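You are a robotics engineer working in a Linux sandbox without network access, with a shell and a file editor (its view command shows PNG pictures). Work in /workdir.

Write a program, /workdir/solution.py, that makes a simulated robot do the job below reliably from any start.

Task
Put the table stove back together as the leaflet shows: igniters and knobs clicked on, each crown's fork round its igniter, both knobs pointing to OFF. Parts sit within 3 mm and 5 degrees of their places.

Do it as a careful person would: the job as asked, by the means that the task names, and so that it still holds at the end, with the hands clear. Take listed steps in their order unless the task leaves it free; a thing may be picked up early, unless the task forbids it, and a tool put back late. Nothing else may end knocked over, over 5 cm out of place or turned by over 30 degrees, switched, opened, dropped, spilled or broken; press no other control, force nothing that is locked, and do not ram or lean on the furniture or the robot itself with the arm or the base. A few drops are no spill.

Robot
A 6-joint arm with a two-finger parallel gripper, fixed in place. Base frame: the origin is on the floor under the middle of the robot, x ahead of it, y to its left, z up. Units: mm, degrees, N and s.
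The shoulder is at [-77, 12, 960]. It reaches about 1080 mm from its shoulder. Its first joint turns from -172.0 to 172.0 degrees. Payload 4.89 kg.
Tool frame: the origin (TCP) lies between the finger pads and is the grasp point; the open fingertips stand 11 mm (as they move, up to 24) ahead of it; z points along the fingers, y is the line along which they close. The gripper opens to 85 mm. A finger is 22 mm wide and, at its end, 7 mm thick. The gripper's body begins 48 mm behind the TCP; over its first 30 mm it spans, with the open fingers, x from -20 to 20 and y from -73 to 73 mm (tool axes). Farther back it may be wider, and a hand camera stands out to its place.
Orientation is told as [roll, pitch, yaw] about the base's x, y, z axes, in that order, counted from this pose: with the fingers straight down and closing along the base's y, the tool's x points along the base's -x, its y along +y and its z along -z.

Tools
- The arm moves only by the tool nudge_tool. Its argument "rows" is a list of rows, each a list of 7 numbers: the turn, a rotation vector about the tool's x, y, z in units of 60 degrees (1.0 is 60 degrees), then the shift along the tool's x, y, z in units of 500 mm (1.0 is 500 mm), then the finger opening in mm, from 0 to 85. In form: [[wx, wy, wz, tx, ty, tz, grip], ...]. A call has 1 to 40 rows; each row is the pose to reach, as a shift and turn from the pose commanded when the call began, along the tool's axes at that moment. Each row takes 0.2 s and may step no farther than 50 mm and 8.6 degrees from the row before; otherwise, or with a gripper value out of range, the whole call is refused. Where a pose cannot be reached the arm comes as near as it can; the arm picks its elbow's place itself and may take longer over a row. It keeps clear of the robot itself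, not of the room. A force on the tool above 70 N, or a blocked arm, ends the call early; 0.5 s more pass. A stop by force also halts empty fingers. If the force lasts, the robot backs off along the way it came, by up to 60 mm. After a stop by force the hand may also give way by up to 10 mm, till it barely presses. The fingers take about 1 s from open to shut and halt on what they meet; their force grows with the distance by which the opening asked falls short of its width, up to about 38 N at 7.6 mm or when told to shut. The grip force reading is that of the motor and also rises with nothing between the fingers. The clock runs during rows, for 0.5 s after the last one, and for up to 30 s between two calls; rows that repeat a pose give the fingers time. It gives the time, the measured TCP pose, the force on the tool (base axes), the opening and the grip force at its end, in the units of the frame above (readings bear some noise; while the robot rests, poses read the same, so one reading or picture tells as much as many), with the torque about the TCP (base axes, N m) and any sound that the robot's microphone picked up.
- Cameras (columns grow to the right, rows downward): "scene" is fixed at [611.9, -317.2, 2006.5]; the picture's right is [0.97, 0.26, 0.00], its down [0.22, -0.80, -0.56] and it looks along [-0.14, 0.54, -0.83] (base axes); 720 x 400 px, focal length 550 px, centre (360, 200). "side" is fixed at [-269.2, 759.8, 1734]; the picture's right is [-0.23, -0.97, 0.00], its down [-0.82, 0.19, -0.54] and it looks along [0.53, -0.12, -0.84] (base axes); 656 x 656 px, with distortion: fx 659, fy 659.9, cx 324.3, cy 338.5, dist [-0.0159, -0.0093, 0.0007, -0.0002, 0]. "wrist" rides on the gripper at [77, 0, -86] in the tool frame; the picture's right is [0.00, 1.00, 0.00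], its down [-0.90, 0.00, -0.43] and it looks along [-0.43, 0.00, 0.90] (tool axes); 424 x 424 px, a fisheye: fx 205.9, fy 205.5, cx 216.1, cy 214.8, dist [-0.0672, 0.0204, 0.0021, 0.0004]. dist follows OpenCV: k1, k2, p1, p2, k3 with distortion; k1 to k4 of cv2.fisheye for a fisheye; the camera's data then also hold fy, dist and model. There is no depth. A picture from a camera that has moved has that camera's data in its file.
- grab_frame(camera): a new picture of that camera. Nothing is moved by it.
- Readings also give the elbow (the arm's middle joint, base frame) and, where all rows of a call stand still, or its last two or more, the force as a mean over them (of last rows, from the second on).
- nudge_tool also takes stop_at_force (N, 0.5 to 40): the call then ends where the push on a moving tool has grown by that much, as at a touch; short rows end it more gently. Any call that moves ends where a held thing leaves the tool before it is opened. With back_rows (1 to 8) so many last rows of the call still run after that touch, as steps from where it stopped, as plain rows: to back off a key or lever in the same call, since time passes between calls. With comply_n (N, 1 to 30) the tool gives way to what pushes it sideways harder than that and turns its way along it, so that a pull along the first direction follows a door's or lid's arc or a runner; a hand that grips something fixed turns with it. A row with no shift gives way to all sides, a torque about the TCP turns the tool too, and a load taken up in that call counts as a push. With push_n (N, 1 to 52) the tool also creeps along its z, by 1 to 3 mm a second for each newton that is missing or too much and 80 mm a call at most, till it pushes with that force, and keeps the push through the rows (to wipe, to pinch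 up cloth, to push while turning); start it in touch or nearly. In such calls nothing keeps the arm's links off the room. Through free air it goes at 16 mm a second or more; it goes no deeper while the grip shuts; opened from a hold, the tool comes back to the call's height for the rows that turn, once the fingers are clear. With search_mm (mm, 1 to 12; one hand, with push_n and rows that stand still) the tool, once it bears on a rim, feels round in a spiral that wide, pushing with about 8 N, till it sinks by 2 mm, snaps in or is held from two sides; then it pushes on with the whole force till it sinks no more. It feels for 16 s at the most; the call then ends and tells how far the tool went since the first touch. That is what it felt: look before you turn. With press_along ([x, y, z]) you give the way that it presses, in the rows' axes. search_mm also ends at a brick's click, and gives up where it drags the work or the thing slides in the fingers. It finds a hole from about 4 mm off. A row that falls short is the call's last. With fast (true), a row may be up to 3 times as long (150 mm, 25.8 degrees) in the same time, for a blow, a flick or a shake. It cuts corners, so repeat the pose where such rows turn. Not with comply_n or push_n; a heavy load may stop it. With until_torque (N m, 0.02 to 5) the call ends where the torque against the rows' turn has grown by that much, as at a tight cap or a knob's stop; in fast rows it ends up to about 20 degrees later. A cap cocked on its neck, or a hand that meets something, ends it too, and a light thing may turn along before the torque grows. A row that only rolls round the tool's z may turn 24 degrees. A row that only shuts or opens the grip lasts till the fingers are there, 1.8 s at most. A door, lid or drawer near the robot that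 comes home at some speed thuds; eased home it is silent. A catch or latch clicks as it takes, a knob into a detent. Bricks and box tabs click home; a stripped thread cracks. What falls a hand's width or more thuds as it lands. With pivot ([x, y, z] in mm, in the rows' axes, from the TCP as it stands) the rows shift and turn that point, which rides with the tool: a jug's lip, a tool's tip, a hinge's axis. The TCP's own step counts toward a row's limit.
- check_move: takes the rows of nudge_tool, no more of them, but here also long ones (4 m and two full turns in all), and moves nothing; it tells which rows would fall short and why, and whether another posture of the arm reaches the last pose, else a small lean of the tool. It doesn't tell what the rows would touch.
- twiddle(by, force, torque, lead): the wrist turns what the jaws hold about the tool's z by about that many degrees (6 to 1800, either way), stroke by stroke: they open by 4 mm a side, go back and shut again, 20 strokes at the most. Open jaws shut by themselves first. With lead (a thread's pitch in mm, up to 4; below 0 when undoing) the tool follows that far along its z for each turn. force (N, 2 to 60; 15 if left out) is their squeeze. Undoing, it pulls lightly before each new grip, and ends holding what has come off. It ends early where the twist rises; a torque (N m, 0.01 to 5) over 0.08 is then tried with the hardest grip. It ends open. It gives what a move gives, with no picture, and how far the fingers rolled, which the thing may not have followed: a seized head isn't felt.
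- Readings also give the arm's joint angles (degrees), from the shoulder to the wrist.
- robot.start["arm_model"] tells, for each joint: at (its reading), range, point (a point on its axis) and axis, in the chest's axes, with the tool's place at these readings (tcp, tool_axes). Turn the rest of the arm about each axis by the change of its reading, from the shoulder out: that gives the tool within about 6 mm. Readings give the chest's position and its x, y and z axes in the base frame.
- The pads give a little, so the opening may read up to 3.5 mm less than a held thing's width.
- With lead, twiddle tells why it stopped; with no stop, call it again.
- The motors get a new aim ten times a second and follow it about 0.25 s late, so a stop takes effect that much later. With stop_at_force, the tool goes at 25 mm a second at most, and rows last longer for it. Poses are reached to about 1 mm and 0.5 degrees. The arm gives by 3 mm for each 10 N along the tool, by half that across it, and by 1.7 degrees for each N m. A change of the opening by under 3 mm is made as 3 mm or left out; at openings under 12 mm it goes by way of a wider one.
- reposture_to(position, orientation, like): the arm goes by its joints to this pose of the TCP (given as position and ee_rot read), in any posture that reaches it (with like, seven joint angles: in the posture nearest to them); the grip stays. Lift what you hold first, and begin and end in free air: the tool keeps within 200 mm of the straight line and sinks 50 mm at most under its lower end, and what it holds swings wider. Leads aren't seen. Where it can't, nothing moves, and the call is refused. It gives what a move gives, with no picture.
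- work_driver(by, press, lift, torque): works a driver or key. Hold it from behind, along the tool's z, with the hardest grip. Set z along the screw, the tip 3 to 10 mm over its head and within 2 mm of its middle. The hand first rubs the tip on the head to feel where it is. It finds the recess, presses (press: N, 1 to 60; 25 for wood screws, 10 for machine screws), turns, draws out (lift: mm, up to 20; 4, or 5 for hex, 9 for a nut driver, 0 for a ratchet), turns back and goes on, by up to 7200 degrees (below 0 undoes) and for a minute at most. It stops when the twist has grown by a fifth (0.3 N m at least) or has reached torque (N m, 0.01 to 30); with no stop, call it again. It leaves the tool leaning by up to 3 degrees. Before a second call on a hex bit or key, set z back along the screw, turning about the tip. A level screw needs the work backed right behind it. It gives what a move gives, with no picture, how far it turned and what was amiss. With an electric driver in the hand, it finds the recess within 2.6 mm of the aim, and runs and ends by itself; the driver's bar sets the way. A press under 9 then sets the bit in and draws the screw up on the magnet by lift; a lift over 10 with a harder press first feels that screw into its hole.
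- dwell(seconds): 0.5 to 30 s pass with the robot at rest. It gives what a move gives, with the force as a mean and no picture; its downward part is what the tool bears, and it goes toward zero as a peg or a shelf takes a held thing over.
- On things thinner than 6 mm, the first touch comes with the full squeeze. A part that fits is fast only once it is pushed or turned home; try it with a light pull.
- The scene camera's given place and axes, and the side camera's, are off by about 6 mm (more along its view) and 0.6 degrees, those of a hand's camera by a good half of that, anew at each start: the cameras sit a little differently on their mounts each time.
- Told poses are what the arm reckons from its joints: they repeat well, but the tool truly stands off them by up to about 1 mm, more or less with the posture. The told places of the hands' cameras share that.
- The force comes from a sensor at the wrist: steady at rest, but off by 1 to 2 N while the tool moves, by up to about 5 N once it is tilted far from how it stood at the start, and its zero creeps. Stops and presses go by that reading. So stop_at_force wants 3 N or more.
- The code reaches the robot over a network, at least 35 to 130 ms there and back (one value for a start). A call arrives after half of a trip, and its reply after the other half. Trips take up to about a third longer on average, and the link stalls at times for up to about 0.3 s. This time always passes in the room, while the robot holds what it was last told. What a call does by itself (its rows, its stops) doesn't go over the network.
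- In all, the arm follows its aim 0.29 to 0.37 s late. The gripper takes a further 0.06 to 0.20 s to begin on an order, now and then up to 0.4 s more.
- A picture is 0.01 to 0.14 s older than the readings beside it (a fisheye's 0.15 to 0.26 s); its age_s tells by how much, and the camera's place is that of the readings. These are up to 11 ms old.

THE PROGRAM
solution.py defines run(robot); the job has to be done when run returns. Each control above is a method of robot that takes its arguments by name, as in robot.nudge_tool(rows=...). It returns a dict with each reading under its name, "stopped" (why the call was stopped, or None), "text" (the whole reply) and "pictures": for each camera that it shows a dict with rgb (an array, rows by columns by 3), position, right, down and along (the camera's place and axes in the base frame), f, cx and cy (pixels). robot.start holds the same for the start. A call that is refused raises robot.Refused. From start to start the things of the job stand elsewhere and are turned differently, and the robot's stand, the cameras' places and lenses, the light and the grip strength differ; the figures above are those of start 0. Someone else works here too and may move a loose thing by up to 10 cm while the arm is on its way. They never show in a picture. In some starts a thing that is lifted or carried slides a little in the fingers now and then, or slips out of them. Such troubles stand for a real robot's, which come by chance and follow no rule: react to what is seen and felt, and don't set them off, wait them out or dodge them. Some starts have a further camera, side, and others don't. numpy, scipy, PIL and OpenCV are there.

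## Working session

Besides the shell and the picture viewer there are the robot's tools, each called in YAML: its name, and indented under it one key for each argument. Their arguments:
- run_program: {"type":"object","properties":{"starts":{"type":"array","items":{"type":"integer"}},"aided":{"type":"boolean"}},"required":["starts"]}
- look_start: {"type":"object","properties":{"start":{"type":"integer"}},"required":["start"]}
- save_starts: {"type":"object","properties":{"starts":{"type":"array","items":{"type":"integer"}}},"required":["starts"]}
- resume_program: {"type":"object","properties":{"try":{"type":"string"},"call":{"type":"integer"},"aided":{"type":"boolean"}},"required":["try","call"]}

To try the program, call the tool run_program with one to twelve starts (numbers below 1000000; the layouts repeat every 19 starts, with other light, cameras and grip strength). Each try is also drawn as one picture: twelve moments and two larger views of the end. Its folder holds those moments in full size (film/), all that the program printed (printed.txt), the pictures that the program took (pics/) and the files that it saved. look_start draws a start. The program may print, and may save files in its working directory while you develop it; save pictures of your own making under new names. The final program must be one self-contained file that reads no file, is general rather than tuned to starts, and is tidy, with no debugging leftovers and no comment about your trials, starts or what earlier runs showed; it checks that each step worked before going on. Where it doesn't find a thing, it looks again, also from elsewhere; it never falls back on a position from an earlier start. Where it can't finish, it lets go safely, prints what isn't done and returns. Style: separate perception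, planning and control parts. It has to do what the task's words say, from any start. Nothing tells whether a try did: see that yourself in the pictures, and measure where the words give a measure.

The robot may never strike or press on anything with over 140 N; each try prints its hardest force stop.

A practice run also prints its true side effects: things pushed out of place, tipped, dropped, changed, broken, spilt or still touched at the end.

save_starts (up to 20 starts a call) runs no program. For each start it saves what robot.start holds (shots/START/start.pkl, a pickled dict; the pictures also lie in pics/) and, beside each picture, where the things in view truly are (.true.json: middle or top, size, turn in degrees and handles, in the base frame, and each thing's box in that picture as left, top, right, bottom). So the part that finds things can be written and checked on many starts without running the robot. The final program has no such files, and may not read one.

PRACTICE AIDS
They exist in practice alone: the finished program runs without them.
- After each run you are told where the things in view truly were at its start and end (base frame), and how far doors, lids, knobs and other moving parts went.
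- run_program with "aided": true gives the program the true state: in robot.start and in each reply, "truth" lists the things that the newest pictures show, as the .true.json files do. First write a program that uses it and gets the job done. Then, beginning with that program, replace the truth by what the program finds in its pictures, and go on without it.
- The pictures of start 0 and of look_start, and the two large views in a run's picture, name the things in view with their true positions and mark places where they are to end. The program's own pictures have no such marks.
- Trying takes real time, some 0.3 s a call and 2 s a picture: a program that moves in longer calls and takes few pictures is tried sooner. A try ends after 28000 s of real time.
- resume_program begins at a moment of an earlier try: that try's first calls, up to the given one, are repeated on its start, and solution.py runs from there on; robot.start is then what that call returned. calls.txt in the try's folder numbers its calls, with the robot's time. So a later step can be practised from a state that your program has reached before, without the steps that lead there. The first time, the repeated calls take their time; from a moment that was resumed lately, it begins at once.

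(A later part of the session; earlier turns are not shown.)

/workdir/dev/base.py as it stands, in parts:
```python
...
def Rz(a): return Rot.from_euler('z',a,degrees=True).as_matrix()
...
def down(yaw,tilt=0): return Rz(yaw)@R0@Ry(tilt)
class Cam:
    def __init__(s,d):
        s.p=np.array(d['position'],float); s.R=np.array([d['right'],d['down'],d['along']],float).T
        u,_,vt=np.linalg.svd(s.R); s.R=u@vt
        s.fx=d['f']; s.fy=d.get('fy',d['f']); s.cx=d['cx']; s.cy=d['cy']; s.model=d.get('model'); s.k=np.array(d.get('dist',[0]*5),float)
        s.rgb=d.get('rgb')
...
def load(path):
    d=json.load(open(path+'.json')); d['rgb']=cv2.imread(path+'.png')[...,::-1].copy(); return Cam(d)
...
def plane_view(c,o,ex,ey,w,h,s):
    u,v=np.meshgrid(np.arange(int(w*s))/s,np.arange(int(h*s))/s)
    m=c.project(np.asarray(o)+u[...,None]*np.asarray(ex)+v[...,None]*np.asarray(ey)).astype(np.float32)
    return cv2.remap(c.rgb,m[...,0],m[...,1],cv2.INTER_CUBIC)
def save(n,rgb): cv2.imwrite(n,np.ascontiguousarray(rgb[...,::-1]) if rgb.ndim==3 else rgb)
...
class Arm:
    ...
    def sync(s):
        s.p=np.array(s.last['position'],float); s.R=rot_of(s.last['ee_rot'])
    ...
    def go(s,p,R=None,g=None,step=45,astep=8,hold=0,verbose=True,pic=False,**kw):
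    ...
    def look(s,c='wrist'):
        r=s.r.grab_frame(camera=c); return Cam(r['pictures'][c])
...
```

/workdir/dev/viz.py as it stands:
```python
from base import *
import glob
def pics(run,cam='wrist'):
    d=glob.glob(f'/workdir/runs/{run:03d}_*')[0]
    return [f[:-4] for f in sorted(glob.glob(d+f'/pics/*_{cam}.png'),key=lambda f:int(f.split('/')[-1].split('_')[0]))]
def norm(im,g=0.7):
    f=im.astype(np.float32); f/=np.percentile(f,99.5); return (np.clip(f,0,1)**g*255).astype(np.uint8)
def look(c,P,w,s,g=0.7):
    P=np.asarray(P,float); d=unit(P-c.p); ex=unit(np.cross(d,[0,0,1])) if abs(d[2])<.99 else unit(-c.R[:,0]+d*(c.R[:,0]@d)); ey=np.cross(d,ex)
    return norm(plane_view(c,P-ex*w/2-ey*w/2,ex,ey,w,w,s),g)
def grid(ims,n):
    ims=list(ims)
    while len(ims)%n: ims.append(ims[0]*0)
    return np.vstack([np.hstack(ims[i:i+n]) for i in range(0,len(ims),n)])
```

View /workdir/tmp/a.png

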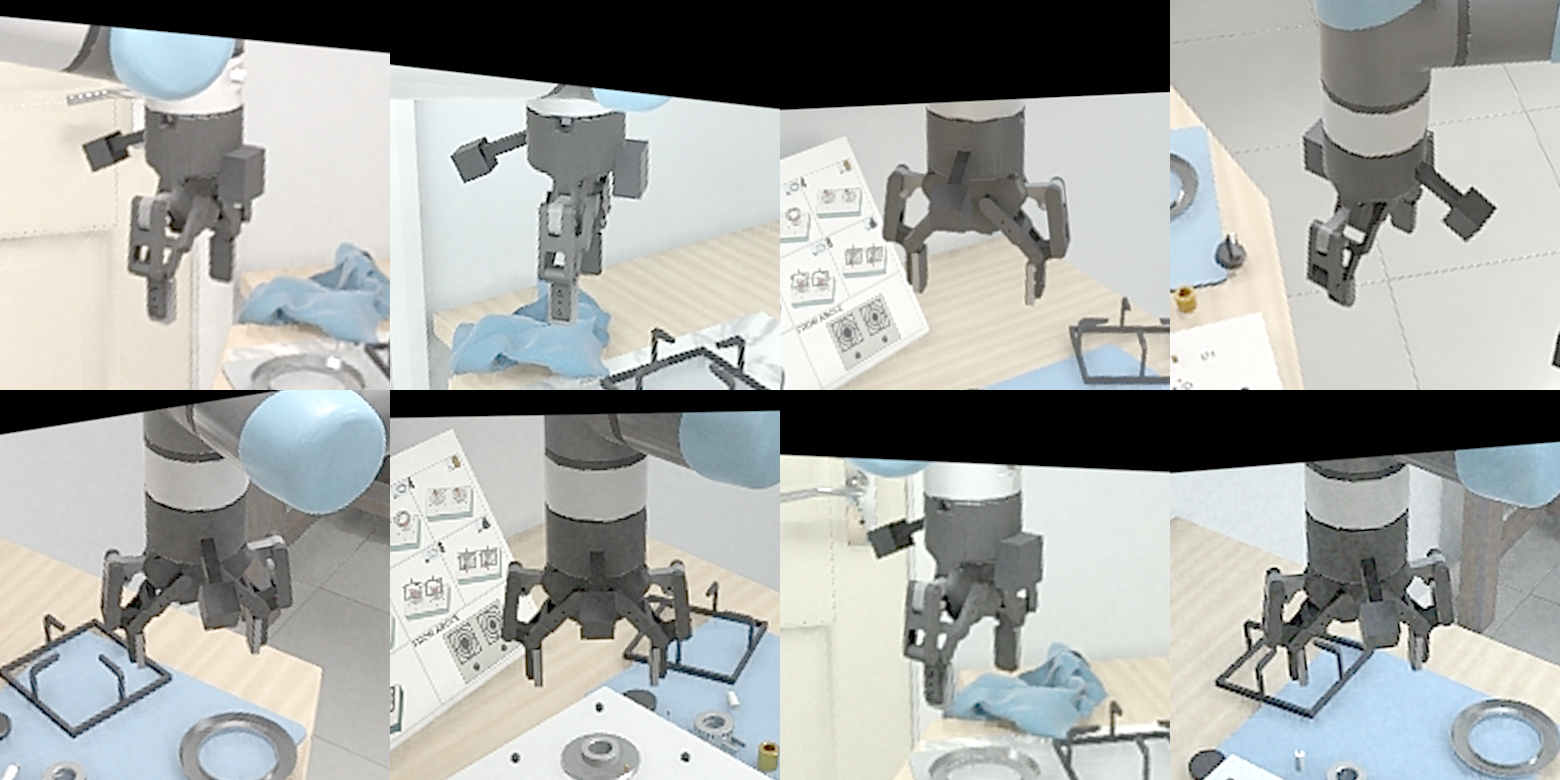

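View /workdir/runs/004_start0/film.png

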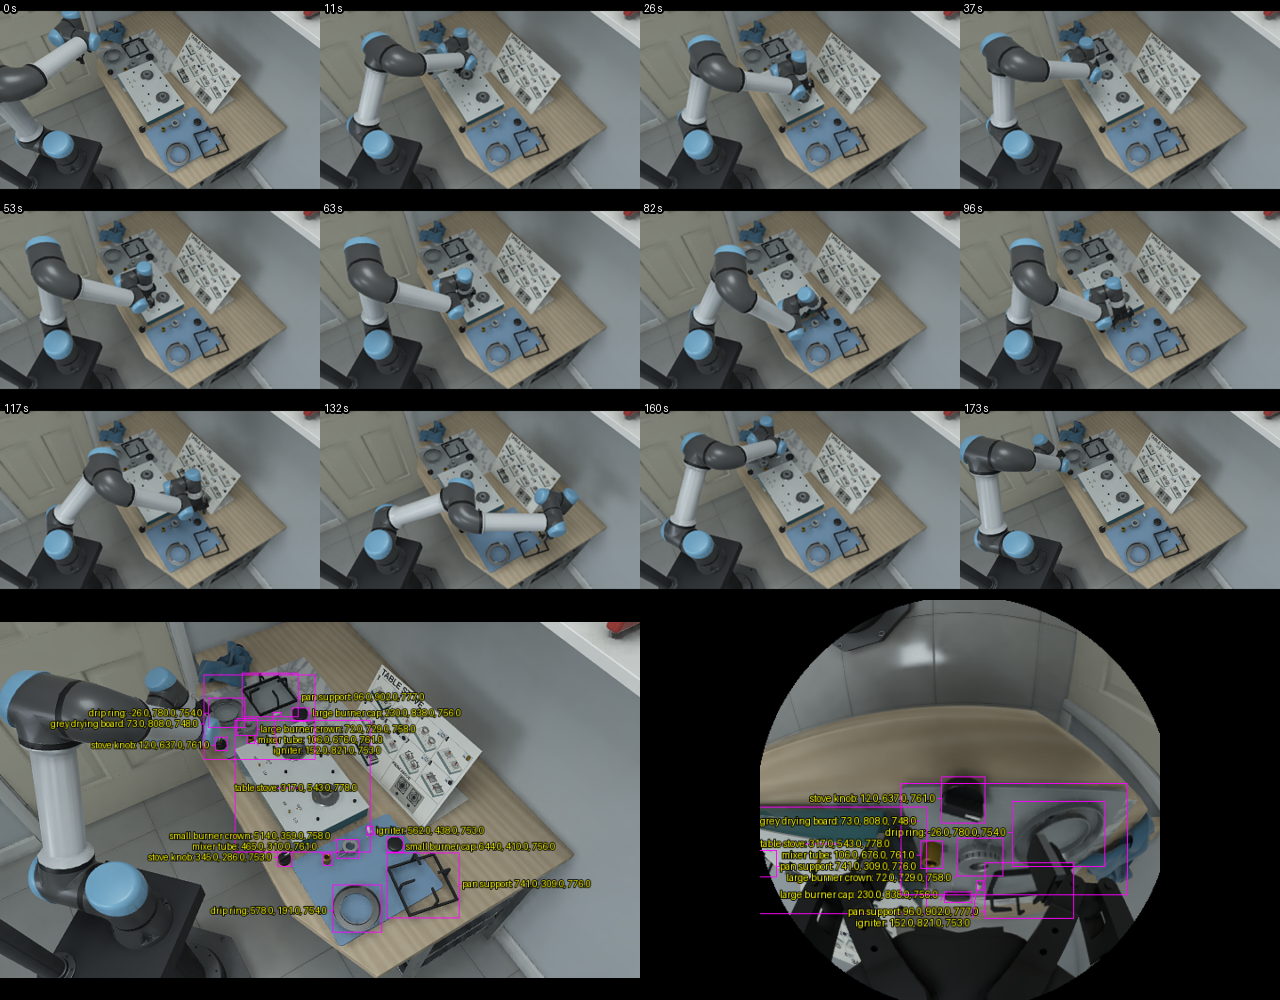

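```bash
cd /workdir/dev; python3 -c "
from viz import *
C=[load(f) for f in pics(4)]
S=Rz(-45); o=np.array([317,543,797.])
ims=[]
for i in (2,7):
    x0=-215 if i==2 else -15
    im=norm(plane_view(C[i],o+S@[x0,135,0],S[:,0],-S[:,1],230,270,3)).copy()
    for x in range(-200,201,20):
        cv2.line(im,(int((x-x0)*3),0),(int((x-x0)*3),10),(255,0,0),1); cv2.putText(im,str(x),(int((x-x0)*3),22),0,0.35,(255,0,0))
    for y in range(-120,121,20):
        cv2.line(im,(0,int((135-y)*3)),(10,int((135-y)*3)),(255,0,0),1); cv2.putText(im,str(y),(12,int((135-y)*3)),0,0.35,(255,0,0))
    ims.append(im)
save('../tmp/a.png',np.hstack(ims))
"
```

```text
(no output)
```

View /workdir/tmp/a.png

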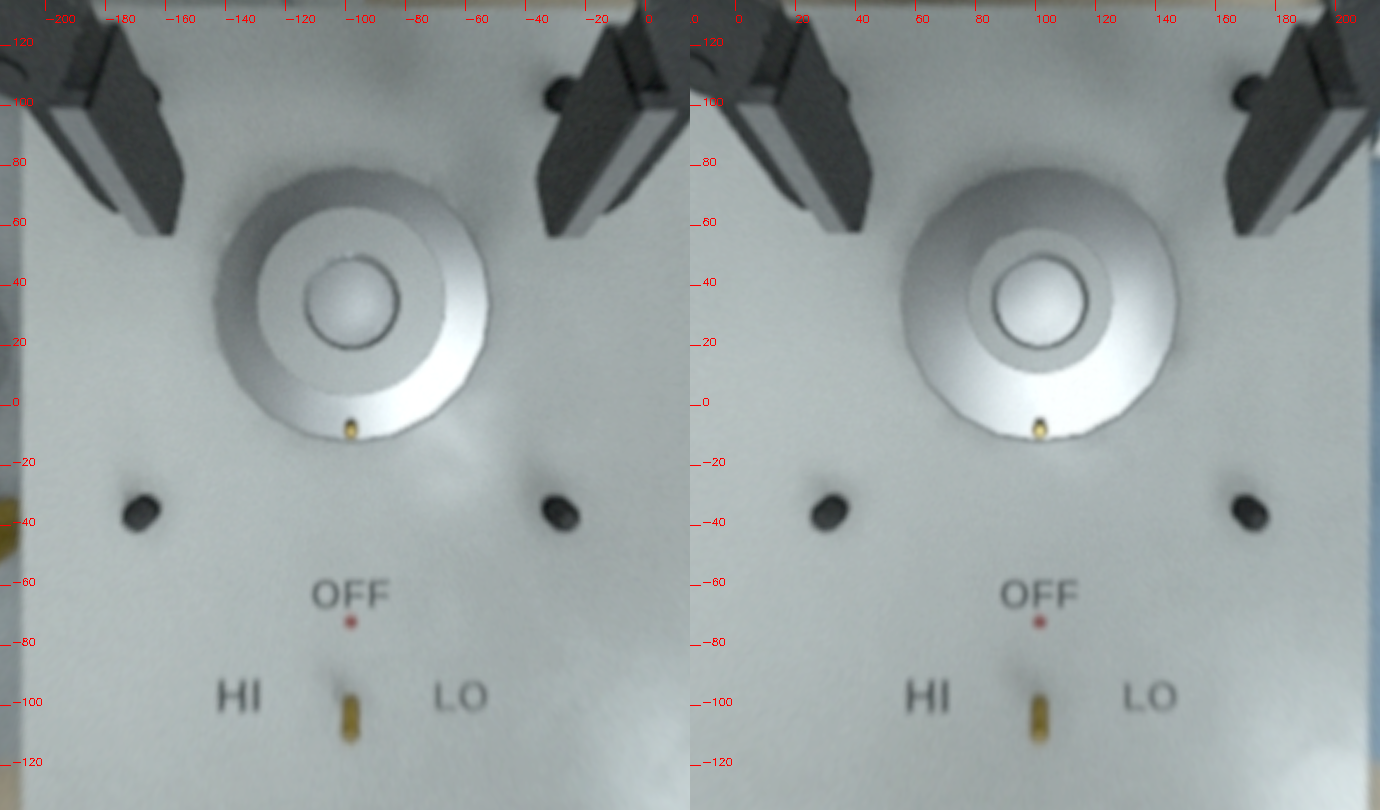

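```bash
cd /workdir; mkdir -p src; cat > src/10_geometry.py <<'EOF'
# ======================================================================================
# Geometry
# ======================================================================================

UP = np.array([0.0, 0.0, 1.0])


def unit(v):
    v = np.asarray(v, float)
    return v / (np.linalg.norm(v, axis=-1, keepdims=True) + 1e-12)


def wrap(angle, period=360.0):
    return (angle + period / 2) % period - period / 2


def heading(v):
    return float(np.degrees(np.arctan2(v[1], v[0])))


def angle_between(a, b):
    return float(np.degrees(np.arccos(np.clip(unit(a) @ unit(b), -1, 1))))


def shift(x=0.0, y=0.0, z=0.0):
    pose = np.eye(4)
    pose[:3, 3] = x, y, z
    return pose


def turn(x=0.0, y=0.0, z=0.0):
    """The pose turned by a rotation vector in degrees."""
    pose = np.eye(4)
    pose[:3, :3] = cv2.Rodrigues(np.radians([x, y, z]).astype(float))[0]
    return pose


def twist(step):
    """A pose from three shifts and a rotation vector."""
    return shift(*step[:3]) @ turn(*step[3:])


def untwist(pose):
    return np.r_[pose[:3, 3], Rotation.from_matrix(pose[:3, :3]).as_rotvec(degrees=True)]


def inverse(pose):
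    result = np.eye(4)
    result[:3, :3] = pose[:3, :3].T
    result[:3, 3] = -pose[:3, :3].T @ pose[:3, 3]
    return result


def apply(pose, points):
    return np.asarray(points, float) @ pose[:3, :3].T + pose[:3, 3]


def frame(origin, z, x):
    """The pose at origin with the given z axis, and its x axis as near to x as can be."""
    z = unit(z)
    y = unit(np.cross(z, x))
    pose = shift(*origin)
    pose[:3, :3] = np.column_stack([np.cross(y, z), y, z])
    return pose


def blend(a, b, share):
    return a @ twist(untwist(inverse(a) @ b) * share)


def gap(a, b):
    """Distance and angle between two poses."""
    step = untwist(inverse(a) @ b)
    return float(np.linalg.norm(step[:3])), float(np.linalg.norm(step[3:]))


def slab_span(origins, directions, low, high):
    """Where rays enter and leave the space between low and high, axis by axis."""
    directions = np.where(np.abs(directions) < 1e-9, 1e-9, directions)
    a, b = (low - origins) / directions, (high - origins) / directions
    return np.minimum(a, b), np.maximum(a, b)


def circle_span(origins, directions, radius):
    """Where rays enter and leave an endless cylinder round the z axis."""
    a = np.sum(directions[:, :2] ** 2, 1) + 1e-12
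    b = np.sum(origins[:, :2] * directions[:, :2], 1)
    square = b * b - a * (np.sum(origins[:, :2] ** 2, 1) - radius ** 2)
    root = np.sqrt(np.maximum(square, 0))
    return (np.where(square > 0, (-b - root) / a, np.inf),
            np.where(square > 0, (-b + root) / a, np.inf))


def circle(radius, z, spacing):
    """Points on a level circle and its direction at each."""
    angles = np.linspace(0, 2 * np.pi, max(12, int(2 * np.pi * radius / spacing)), endpoint=False)
    c, s = np.cos(angles), np.sin(angles)
    return np.column_stack([radius * c, radius * s, z + 0 * c]), np.column_stack([-s, c, 0 * c])


def segment(a, b, spacing):
    """Points on a line, clear of its ends, and its direction at each."""
    a, b = np.asarray(a, float), np.asarray(b, float)
    count = max(1, int(np.linalg.norm(b - a) / spacing))
    shares = (np.arange(count) + 1.0) / (count + 1)
    return a + shares[:, None] * (b - a), np.tile(unit(b - a), (count, 1))


class Round:
    """An upright cylinder, with or without a bore."""

    def __init__(self, radius, low, high, bore=0.0, at=(0.0, 0.0), shade=None, spacing=None):
        self.radius, self.low, self.high, self.bore = radius, low, high, bore
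        self.pose, self.shade, self.spacing = shift(*at), shade, spacing

    def edges(self, eye, spacing):
        lines = [circle(self.radius, self.high, spacing)]
        if self.bore:
            lines.append(circle(self.bore, self.high, spacing))
        if self.high > self.low:
            lines.append(circle(self.radius, self.low, spacing))
            if self.bore:
                lines.append(circle(self.bore, self.low, spacing))
            distance = np.hypot(*eye[:2])
            if distance > 1.5 * self.radius:
                for side in (-1, 1):
                    angle = np.arctan2(eye[1], eye[0]) + side * np.arccos(self.radius / distance)
                    x, y = self.radius * np.cos(angle), self.radius * np.sin(angle)
                    lines.append(segment([x, y, self.low], [x, y, self.high], spacing))
        return lines

    def blocks(self, origins, directions):
        start, end = slab_span(origins[:, 2], directions[:, 2], self.low, self.high)
        enter, leave = circle_span(origins, directions, self.radius)
        start, end = np.maximum(np.maximum(start, enter), 0), np.minimum(end, leave)
        if not self.bore:
            return end >= start
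        enter, leave = circle_span(origins, directions, self.bore)
        return (np.minimum(end, enter) >= start) | (end >= np.maximum(start, leave))

    def distance(self, points):
        radial = np.hypot(points[:, 0], points[:, 1])
        sideways = radial - self.radius
        if self.bore:
            sideways = np.maximum(sideways, self.bore - radial)
        excess = np.column_stack([sideways, np.maximum(self.low - points[:, 2], points[:, 2] - self.high)])
        return np.linalg.norm(np.maximum(excess, 0), axis=1) + np.minimum(excess.max(1), 0)


class Block:
    """A box between two corners."""

    def __init__(self, low, high, pose=np.eye(4), shade=None, spacing=None):
        self.low, self.high = np.minimum(low, high).astype(float), np.maximum(low, high).astype(float)
        self.pose, self.shade, self.spacing = pose, shade, spacing

    def edges(self, eye, spacing):
        corners = list(product(*zip(self.low, self.high)))
        return [segment(a, b, spacing) for a, b in combinations(sorted(set(corners)), 2)
                if sum(p != q for p, q in zip(a, b)) == 1]

    def blocks(self, origins, directions):
        start, end = slab_span(origins, directions, self.low, self.high)
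        return end.min(1) >= np.maximum(start.max(1), 0)

    def distance(self, points):
        excess = np.maximum(self.low - points, points - self.high)
        return np.linalg.norm(np.maximum(excess, 0), axis=1) + np.minimum(excess.max(1), 0)


def blocked(solids, origins, directions):
    """Which rays meet one of the solids."""
    result = np.zeros(len(origins), bool)
    for solid in solids:
        back = inverse(solid.pose)
        result |= solid.blocks(apply(back, origins), directions @ back[:3, :3].T)
    return result


def distance_to(solids, points):
    return np.min([solid.distance(apply(inverse(solid.pose), points)) for solid in solids], 0)


EOF
cat > src/00_head.py <<'EOF'
"""Reassembles a two-burner table stove as its leaflet shows."""

from collections import namedtuple
from functools import lru_cache
from itertools import combinations, product

import cv2
import numpy as np
from scipy.spatial.transform import Rotation

EOF
cat > dev/core0.py <<'EOF'
import glob, json, pickle, sys, time
exec(open('/workdir/src/00_head.py').read()); exec(open('/workdir/src/10_geometry.py').read())
MOUNT=frame([77,0,-86.],[-0.431,0,0.9024],[0,1,0])
class View:
    def __init__(self,d,tool=None):
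        self.rgb=d['rgb']; self.told=frame(d['position'],d['along'],d['right']); self.pose=self.told
        self.focal=np.array([d['f'],d.get('fy',d['f'])]); self.centre=np.array([d['cx'],d['cy']]); self.fisheye=d.get('model')=='fisheye'; self.dist=np.array(d.get('dist',np.zeros(5)))
        im=cv2.GaussianBlur(self.rgb.astype(np.float32),(0,0),0.7); self.image=im
        self.gx=cv2.Sobel(im,cv2.CV_32F,1,0,scale=1/8); self.gy=cv2.Sobel(im,cv2.CV_32F,0,1,scale=1/8)
        h,w=im.shape[:2]; v,u=np.mgrid[:h,:w]
        self.usable=(np.hypot(u-self.centre[0],v-self.centre[1])<205)&(v<330)&~((v>238)&(np.abs(u-216)>60))&(u>3)&(u<w-4)&(v>3)
        self.noise=np.median(np.sqrt((self.gx**2+self.gy**2).mean(2))[self.usable])
    def project(s,P,pose=None):
        q=apply(inverse(s.pose if pose is None else pose),P); k=s.dist
        r=np.hypot(q[...,0],q[...,1])+1e-12; t=np.arctan2(r,q[...,2]); t2=t*t
        g=t*(1+t2*(k[0]+t2*(k[1]+t2*(k[2]+t2*k[3]))))/r
        return q[...,:2]*g[...,None]*s.focal+s.centre
def loadv(path):
    d=json.load(open(path+'.json')); d['rgb']=cv2.imread(path+'.png')[...,::-1].copy(); return View(d)
def pics(run,cam='wrist'):
    d=glob.glob(f'/workdir/runs/{run:03d}_*')[0]
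    return [f[:-4] for f in sorted(glob.glob(d+f'/pics/*_{cam}.png'),key=lambda f:int(f.split('/')[-1].split('_')[0]))]
def sample(im,uv): 
    uv=uv.astype(np.float32); return cv2.remap(im,uv[...,0],uv[...,1],cv2.INTER_LINEAR)
def edges_of(solids,eye,spacing):
    P=[];T=[];I=[]
    for i,s in enumerate(solids):
        for j,(p,t) in enumerate(s.edges(apply(inverse(s.pose),eye),s.spacing or spacing)):
            P.append(apply(s.pose,p));T.append(t@s.pose[:3,:3].T);I.append(np.full(len(p),i*100+j))
    return np.vstack(P),np.vstack(T),np.concatenate(I)
def visible(solids,view,pose,spacing,outline=False):
    eye=apply(inverse(pose),view.pose[:3,3]); P,T,I=edges_of(solids,eye,spacing)
    d=unit(eye-P); side=unit(np.cross(T,d))
    a=blocked(solids,P+0.3*side+1.5*d,d); b=blocked(solids,P-0.3*side+1.5*d,d)
    ok=~(a&b)
    if outline:
        ok&=blocked(solids,P+0.5*side-300*d,d)!=blocked(solids,P-0.5*side-300*d,d)
    uv=view.project(apply(pose,P)); ok&=sample(view.usable.astype(np.float32),uv[None])[0]>0.99
    ok&=np.linalg.norm(np.cross(T,d),axis=1)>0.25
    return P[ok],T[ok],I[ok]
def search(view,pose,P,T,reach):
    uv=view.project(apply(pose,P)); t=unit(view.project(apply(pose,P+0.1*T))-uv); n=np.column_stack([-t[:,1],t[:,0]])
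    o=np.arange(-reach-.5,reach+.51,0.5); at=uv[:,None]+o[None,:,None]*n[:,None]
    gx,gy=sample(view.gx,at),sample(view.gy,at)
    a=((gx*n[:,None,0:1]+gy*n[:,None,1:2])**2).mean(2); b=((gx*t[:,None,0:1]+gy*t[:,None,1:2])**2).mean(2)
    s=np.sqrt(a)/view.noise; q=s*(a/(a+b+1e-9))**2
    pk=(s[:,1:-1]>=s[:,:-2])&(s[:,1:-1]>s[:,2:]); m=pk*(q[:,1:-1]/(q[:,1:-1]+4))*np.exp(-0.5*(o[1:-1]/reach)**2)
    k=m.argmax(1)+1; i=np.arange(len(P)); l,c,r=s[i,k-1],s[i,k],s[i,k+1]
    off=o[k]+0.25*np.clip((l-r)/(l-2*c+r-1e-9),-1,1); w=(m.max(1)>0)*q[i,k]**2/(q[i,k]**2+16)
    return uv+off[:,None]*n,n,w
def devfit(views,build,x0,sig,reaches=(6,4,3,2,1.5,1.5),spacing=2,outline=False,verbose=False):
    """build(x,i)->(solids,pose,campose)"""
    x=np.array(x0,float); x0=x.copy(); sig=np.array(sig,float)
    for reach in reaches:
        obs=[]
        for i,v in enumerate(views):
            solids,pose,cp=build(x,i); v.pose=cp
            P,T,I=visible(solids,v,pose,spacing,outline)
            if len(P)==0: obs.append(None); continue
            uv,n,w=search(v,pose,P,T,reach)
            obs.append((P,I,uv,n,w,solids))
        def res(x):
            out=[]
            for i,(v,o) in enumerate(zip(views,obs)):
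                if o is None: continue
                P,I,uv,n,w,s0=o; solids,pose,cp=build(x,i); Q=P.copy()
                for j,(a,b) in enumerate(zip(s0,solids)):
                    m=I//100==j
                    if not m.any(): continue
                    q=apply(inverse(a.pose),P[m])
                    if isinstance(a,Round):
                        r=np.hypot(q[:,0],q[:,1]); rn=np.where(np.abs(r-a.radius)<1e-3,b.radius,b.bore); q[:,:2]*=(rn/r)[:,None]
                        q[:,2]=b.low+(q[:,2]-a.low)/(a.high-a.low+1e-9)*(b.high-b.low)
                    else: q=b.low+(q-a.low)/(a.high-a.low+1e-9)*(b.high-b.low)
                    Q[m]=apply(b.pose,q)
                out.append(((v.project(apply(pose,Q),cp)-uv)*n).sum(1))
            return np.concatenate(out)
        w0=np.concatenate([o[4] for o in obs if o is not None])
        r=res(x); J=np.column_stack([(res(x+1e-3*e)-r)/1e-3 for e in np.eye(len(x))]); dx=np.zeros(len(x))
        for it in range(6):
            w=w0/(1+((r+J@dx)/(reach/3))**2)**2/0.5**2
            H=J.T@(J*w[:,None])+np.diag(1/sig**2); dx=-np.linalg.solve(H,J.T@(w*r)+(x-x0)/sig**2)
        x=x+dx; r=res(x)
        if verbose: print(reach,len(r),np.sqrt((w*r*r).sum()/w.sum()))
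    return x,np.sqrt(np.diag(np.linalg.inv(H))),np.sqrt((w*r*r).sum()/w.sum())
def overlay(view,solids,pose,w=None,s=4,outline=False,spacing=2):
    P,T,I=visible(solids,view,pose,spacing,outline); uv=view.project(apply(pose,P))
    f=view.rgb.astype(np.float32)
    c=(uv.min(0)+uv.max(0))/2 if len(uv) else np.array([212,212]); w=w or (max(np.ptp(uv,axis=0))+16 if len(uv) else 100); k=440/w
    M=np.array([[k,0,220-k*c[0]],[0,k,220-k*c[1]]]); im=cv2.warpAffine(f,M,(440,440),flags=cv2.INTER_CUBIC)
    im=(np.clip(im/np.percentile(im,99.5),0,1)**.7*255).astype(np.uint8)
    for p in uv: cv2.circle(im,tuple(np.round((M[:,:2]@p+M[:,2])*16).astype(int)),14,(255,0,0),-1,cv2.LINE_AA,4)
    return im
def grid(ims,n):
    ims=list(ims)
    while len(ims)%n: ims.append(ims[0]*0)
    return np.vstack([np.hstack(ims[i:i+n]) for i in range(0,len(ims),n)])
def save(n,rgb): cv2.imwrite('/workdir/tmp/'+n,np.ascontiguousarray(rgb[...,::-1]) if rgb.ndim==3 else rgb)
EOF
cat > dev/m1.py <<'EOF'
from core0 import *
np.set_printoptions(precision=2,suppress=True,linewidth=150)
V=[loadv(f) for f in pics(4)[1:22]]
G=dict(L=202,W=127,bx=100,by=35,rd=44,hd=3,rl=26,rs=20,hc=16,rb=13,pg=64,rp=4.5,hp=9,pin=38,rpin=2,hpin=13,sy=-91,rsp=3,hsp=14,dy=-66,rdot=2)
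def stove(g):
    S=[Block([-g['L'],-g['W'],-2],[g['L'],g['W'],0],spacing=8)]
    for sx,rc in((-1,g['rl']),(1,g['rs'])):
        c=np.array([sx*g['bx'],g['by']])
        S+=[Round(g['rd'],0,g['hd'],at=c,spacing=4),Round(rc,g['hd'],g['hc'],g['rb'],at=c,spacing=3),Round(g['rpin'],g['hd'],g['hpin'],at=c-[0,g['pin']]),Round(g['rsp'],0,g['hsp'],at=(c[0],g['sy'])),Round(g['rdot'],0,0.01,at=(c[0],g['dy']))]
        S+=[Round(g['rp'],0,g['hp'],at=c+np.array(d)*g['pg']) for d in product((-1,1),repeat=2)]
    return S
S0=shift(317,543,801)@turn(z=-45)
def build(x,i):
    return stove(dict(zip(G,x[12:]))),S0@twist(x[:6]),V[i].told@twist(x[6:12])
x,s,rms=devfit(V,build,[0]*12+list(G.values()),[5,5,5,.3,.3,1]+[4,4,4,.5,.5,.5]+[3]*len(G),reaches=(10,8,6,4,3,2,1.5,1.5),verbose=True)
print(x[:12],s[:12]); print({k:round(float(v),2) for k,v in zip(G,x[12:])})
np.save('m1.npy',x)
g=dict(zip(G,x[12:]))
for i,v in enumerate(V):
    cp=v.told@twist(x[6:12]); sp=S0@twist(x[:6])
    y,s,r=devfit([v],lambda y,i:(stove(g),sp@twist(y),cp),[0]*6,[3,3,3,1,1,1],reaches=(2,1.5)); print(i,y,r.round(2)); v.pose=cp
save('a.png',grid([overlay(V[i],stove(g),sp,w=300) for i in (0,1,3,8,10,13)],3))
EOF
cd dev; time python3 m1.py
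```

```text
10 10303 1.1689410386675452
8 9762 0.8820783439321956
6 9816 0.7350422910116019
4 9819 0.571307017511912
3 10039 0.47375363163978906
2 10017 0.36786954944936856
1.5 10054 0.3013772943931519
1.5 10060 0.297152911107157
[-0.15 -0.97  1.83  0.16  0.04  0.03  1.88  1.49  6.57  0.09  0.02 -0.17] [0.01 0.05 0.05 0.02 0.01 0.01 0.03 0.05 0.04 0.01 0.01 0.01]
{'L': 201.09, 'W': 126.16, 'bx': 100.01, 'by': 35.76, 'rd': 42.75, 'hd': 0.24, 'rl': 26.09, 'rs': 20.05, 'hc': 15.57, 'rb': 12.1, 'pg': 63.19, 'rp': 4.73, 'hp': 5.45, 'pin': 40.54, 'rpin': 0.01, 'hpin': 5.11, 'sy': -87.21, 'rsp': 2.73, 'hsp': 10.48, 'dy': -62.16, 'rdot': 1.9}
0 [1.36 0.51 0.63 0.11 0.05 0.13] 0.27
1 [ 0.29 -0.17 -0.28  0.19  0.12  0.04] 0.26
2 [-0.06  0.35 -0.09  0.3   0.15  0.03] 0.26
3 [-0.11  0.38 -0.31  0.08  0.19  0.1 ] 0.26
4 [-0.42  0.05 -0.03 -0.04  0.21  0.14] 0.27
5 [-0.13 -0.11  0.29 -0.12 -0.07 -0.02] 0.22
6 [-0.23 -0.15  0.37  0.13 -0.08  0.1 ] 0.26
7 [-0.17 -0.2  -0.09 -0.18 -0.01  0.04] 0.24
8 [ 0.11 -0.14 -0.16 -0.19  0.01  0.12] 0.27
9 [-0.07 -0.53 -0.18  0.1  -0.31  0.18] 0.25
10 [ 0.05 -0.12  0.03 -0.1  -0.08 -0.04] 0.27
11 [ 0.15  0.15 -1.95 -0.73  0.25 -0.  ] 0.21
12 [-0.37 -0.26  0.13  0.11  0.03  0.07] 0.27
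13 [-0.07 -0.03 -0.96  0.01  0.2  -0.04] 0.27
14 [0.36 0.3  0.36 0.06 0.1  0.1 ] 0.25
15 [ 0.39 -0.13 -0.16 -0.08 -0.   -0.11] 0.23
16 [-0.1   0.29 -0.3  -0.31 -0.01  0.03] 0.17
17 [ 0.16 -0.53  0.45  0.06  0.07  0.1 ] 0.26
18 [ 0.09 -0.25 -0.02 -0.02  0.07  0.06] 0.27
19 [-0.04 -0.26  0.35  0.24  0.09  0.12] 0.23
20 [ 0.1   0.34  0.48  0.21  0.11 -0.16] 0.22
real	0m6.229s
user	0m7.089s
sys	0m0.144s
```

View /workdir/tmp/a.png

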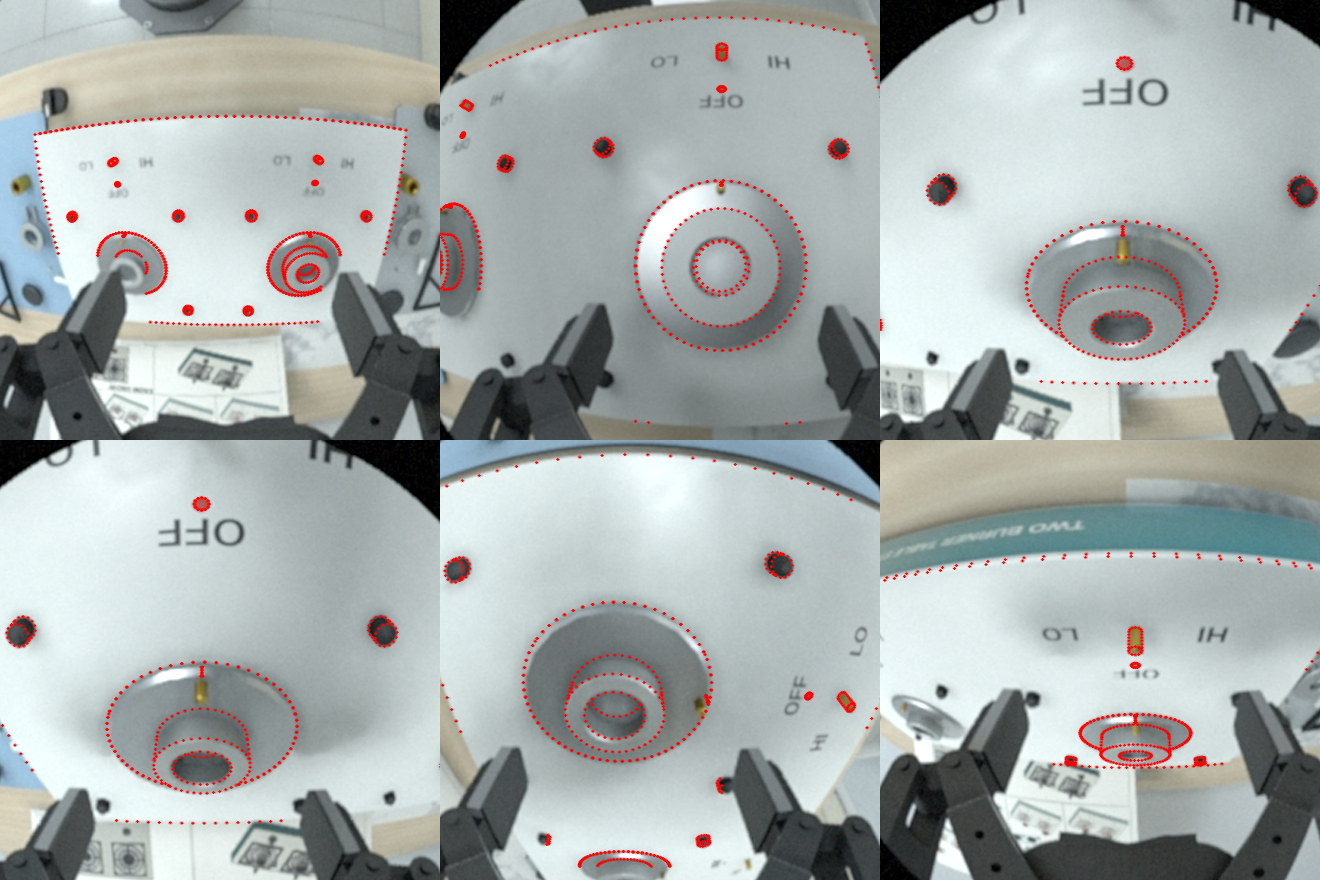

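```bash
cd /workdir/dev; cat > m2.py <<'EOF'
from core0 import *
np.set_printoptions(precision=2,suppress=True,linewidth=150)
A=[loadv(f) for f in pics(4)]; V=A[2:22]
x0=np.load('m1.npy')
G=dict(L=201.2,W=126.2,bx=100,by=35.7,rd=42.8,rd2=41,hd=3,rl=26,rs=20,hc=15.6,rb=12.2,pg=63.2,rp=4.7,hp=6,pin=35,rpin=2,hpin=11,sy=-87.2,rsp=2.8,hsp=10.5,dy=-62.2,rdot=2)
def stove(g):
    S=[Block([-g['L'],-g['W'],-2],[g['L'],g['W'],0],spacing=8)]
    for sx,rc in((-1,g['rl']),(1,g['rs'])):
        c=np.array([sx*g['bx'],g['by']])
        S+=[Round(g['rd'],0,0.01,at=c,spacing=4),Round(g['rd2'],g['hd'],g['hd']+.01,at=c,spacing=4),Round(rc,g['hd'],g['hc'],g['rb'],at=c,spacing=3),Round(g['rpin'],g['hd'],g['hpin'],at=c-[0,g['pin']],spacing=1),Round(g['rsp'],0,g['hsp'],at=(c[0],g['sy']),spacing=1),Round(g['rdot'],0,0.01,at=(c[0],g['dy']))]
        S+=[Round(g['rp'],0,g['hp'],at=c+np.array(d)*g['pg']) for d in product((-1,1),repeat=2)]
    return S
S0=shift(317,543,801)@turn(z=-45)@twist(x0[:6])
def build(x,i):
    return stove(dict(zip(G,x[12:]))),S0@twist(x[:6]),V[i].told@twist(x0[6:12]+x[6:12])
x,s,rms=devfit(V,build,[0]*12+list(G.values()),[5,5,5,.3,.3,1]+[4,4,4,.5,.5,.5]+[3]*len(G),reaches=(3,3,2,2,1.5,1.5))
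print(x[:12],rms); print({k:round(float(v),2) for k,v in zip(G,x[12:])})
g=dict(zip(G,x[12:])); sp=S0@twist(x[:6]); mount=twist(x0[6:12]+x[6:12]); print(sp,untwist(mount))
ims=[overlay(V[i],stove(g)[2:5],sp,w=130) for i in (0,2,3)]
def part(name,idx,P,G,mk,sig=[3,3,3,.5,.5,5],outline=False):
    W=[A[i] for i in idx]
    x,s,rms=devfit(W,lambda x,i:(mk(dict(zip(G,x[6:]))),P@twist(x[:6]),W[i].told@mount),[0]*6+list(G.values()),sig+[2]*len(G),reaches=(6,4,3,2,2,1.5,1.5),outline=outline)
    g=dict(zip(G,x[6:])); p=P@twist(x[:6]); print(name,p[:3,3],x[3:6],rms.round(2),{k:round(float(v),2) for k,v in g.items()})
    return [overlay(v,mk(g),p,outline=outline) for v in W]
def crown(g): return [Round(g['r'],g['z1'],g['h'],g['b']),Round(g['r2'],0,g['z1'],g['b'])]+[Block([s*g['fi'],-g['r2']+3,g['f0']],[s*g['fo'],-g['fl'],g['f1']]) for s in(-1,1)]
cs=dict(r=23,z1=12,h=20.5,b=12.5,r2=22,fi=7,fo=10,f0=6,f1=11,fl=41)
ims+=part('crown',[22,23,24],shift(520,365,748)@turn(z=-45),cs,crown,sig=[3,3,.1,.5,.5,5])
ims+=part('tube',[28,29,30],shift(465,310,748),dict(r=12,h=26,b=7.5),lambda g:[Round(g['r'],0,g['h'],g['b'])])
save('a.png',grid(ims,3))
knob=lambda g:[Round(g['r'],0,g['h']),Block([-g['w'],-g['l'],g['h']],[g['w'],g['l'],g['H']]),Block([-g['pw'],g['p0'],g['H']],[g['pw'],g['p1'],g['H']+.1])]
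ims=part('knob',[31,32,33],shift(345,286,740)@turn(z=-41),dict(r=19,h=12,w=5,l=17,H=27,pw=1.5,p0=3,p1=16),knob)
ims+=part('cap',[34,35,36],shift(644,410,748),dict(r=23,z0=6,h=14),lambda g:[Round(g['r'],g['z0'],g['h'])],outline=True,sig=[3,3,.1,.5,.5,5])
ims+=part('ring',[37,38,39],shift(578,191,748),dict(r=66,h=12,ri=44,hi=6,rf=58),lambda g:[Round(g['r'],g['h'],g['h']+.01,g['r']-.01),Round(g['ri']+.01,0,g['hi'],g['ri']),Round(g['rf'],1,1.01,g['rf']-.01)],sig=[3,3,.1,.5,.5,5])
save('b.png',grid(ims,3))
EOF
time python3 m2.py
```

```text
[-0.07  0.24 -0.62 -0.11  0.01 -0.01  0.21 -0.24  0.18 -0.09 -0.07 -0.01] 0.2715473071686687
{'L': 201.68, 'W': 126.48, 'bx': 100.06, 'by': 35.51, 'rd': 42.27, 'rd2': 40.07, 'hd': 5.21, 'rl': 26.04, 'rs': 20.03, 'hc': 16.16, 'rb': 12.08, 'pg': 63.17, 'rp': 4.68, 'hp': 5.92, 'pin': 36.14, 'rpin': 1.96, 'hpin': 12.32, 'sy': -87.43, 'rsp': 2.74, 'hsp': 10.6, 'dy': -62.27, 'rdot': 1.94}
[[  0.71   0.71  -0.   316.33]
 [ -0.71   0.71  -0.   542.64]
 [ -0.     0.     1.   802.21]
 [  0.     0.     0.     1.  ]] [ 2.09  1.25  6.75  0.   -0.04 -0.18]
crown [520.81 364.55 748.03] [-0.34  0.47 -0.26] 0.25 {'r': 22.8, 'z1': 11.43, 'h': 22.43, 'b': 13.21, 'r2': 22.11, 'fi': 6.33, 'fo': 10.37, 'f0': 9.13, 'f1': 9.15, 'fl': 40.78}
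tube [465.95 309.67 750.  ] [ 0.06 -0.14 -0.  ] 0.22 {'r': 11.61, 'h': 25.45, 'b': 6.94}
knob [345.55 285.33 742.06] [ 0.08 -0.79 -1.65] 0.25 {'r': 18.57, 'h': 12.23, 'w': 5.42, 'l': 17.26, 'H': 26.49, 'pw': 1.69, 'p0': 2.77, 'p1': 17.05}
cap [644.34 409.39 748.01] [-0.04 -0.32  0.  ] 0.2 {'r': 22.74, 'z0': 8.0, 'h': 15.35}
ring [578.64 190.64 748.39] [-0.26 -1.67 -0.  ] 0.29 {'r': 64.55, 'h': 12.3, 'ri': 43.13, 'hi': 9.4, 'rf': 62.25}
real	0m6.210s
user	0m6.719s
sys	0m0.350s
```

View /workdir/tmp/a.png

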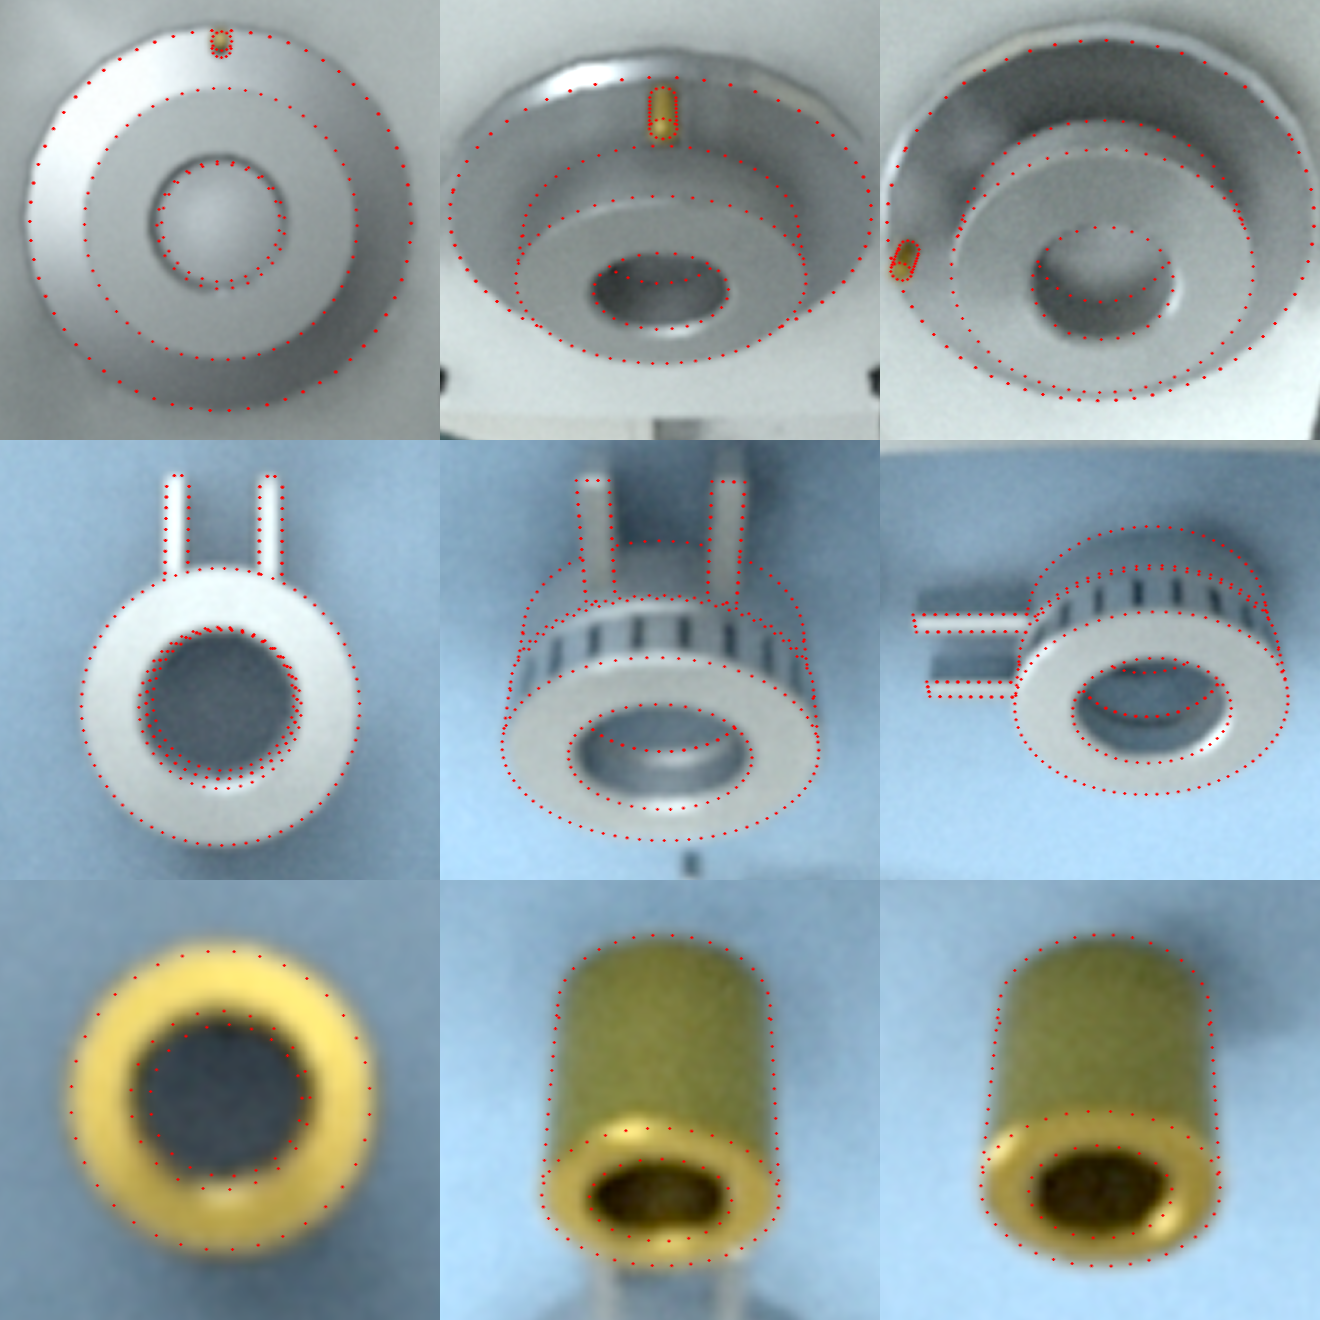

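View /workdir/tmp/b.png

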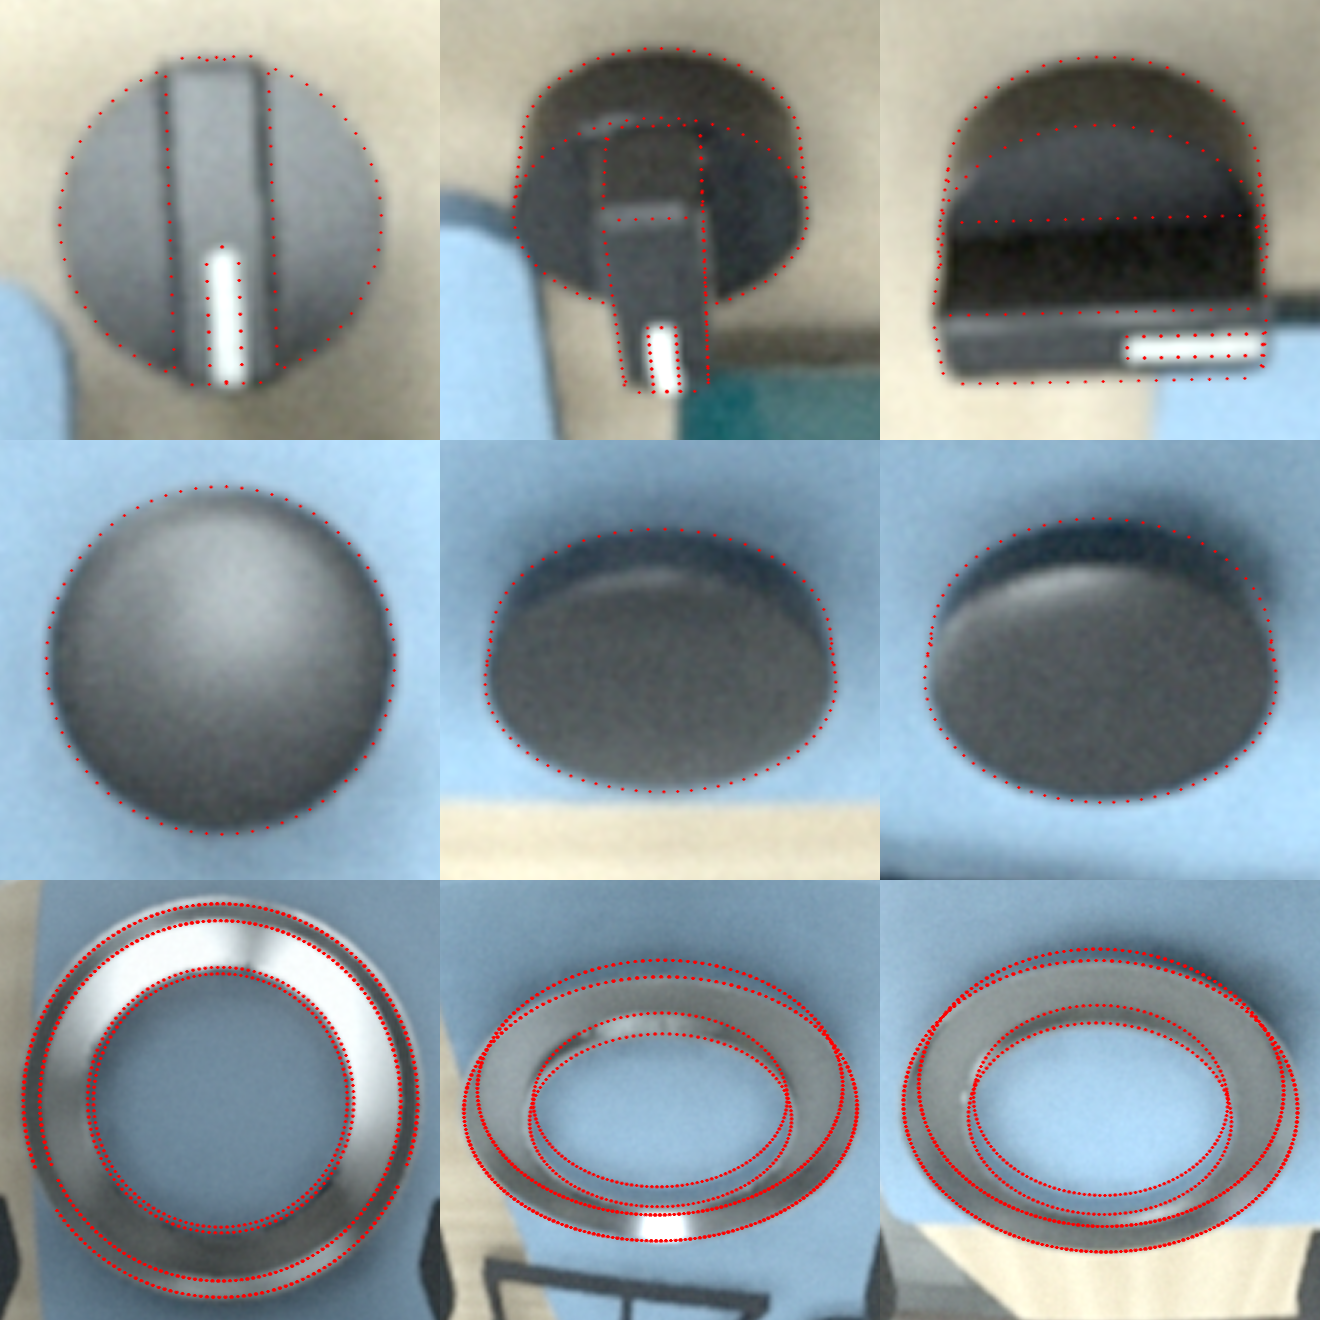

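```bash
cd /workdir; cat > dev/e3.py <<'EOF'
def run(robot):
    a=Arm(robot)
    S=Rz(-45); o=np.array([316.6,542.8,801.])
    W=lambda x,y,z:o+S@[x,y,z]
    a.go(W(0,-85,60),down(45))
    for i in range(3): a.go(a.p,hold=1)
    print('steps')
    for d in ([.2,0,0],[.2,0,0],[.5,0,0],[-.5,0,0],[-.2,0,0],[0,.3,0],[0,-.3,0],[0,0,-.3],[0,0,-5],[0,0,-5],[0,0,-5],[0,0,15]):
        a.go(a.p+d)
    print('touch')
    for g in (85,70,58,46,35,24,11,0):
        a.go(W(0,-85,32),down(45),g=g,hold=4,pic=True)
        a.go(W(0,-85,5),stop_at_force=4,step=3)
        a.go(a.p,hold=2)
        a.sync()
    a.go(W(0,-85,60),down(45))
    print('tilts')
    for tl in (-45,45):
        a.go(W(0,-85,60),down(-45,tl),g=11,hold=2,pic=True)
        a.look('scene'); a.look('side')
        a.go(W(0,-85,5),stop_at_force=4,step=3)
        a.go(a.p,hold=2); a.sync()
        a.look('scene'); a.look('side')
        a.go(W(0,-85,60))
    print(robot.check_move(rows=[[0,0,0,0,0,-.1,20],[0,0,0,0,2,0,20]]))
EOF
cat dev/base.py dev/e3.py > solution.py
```

```text
(no output)
```

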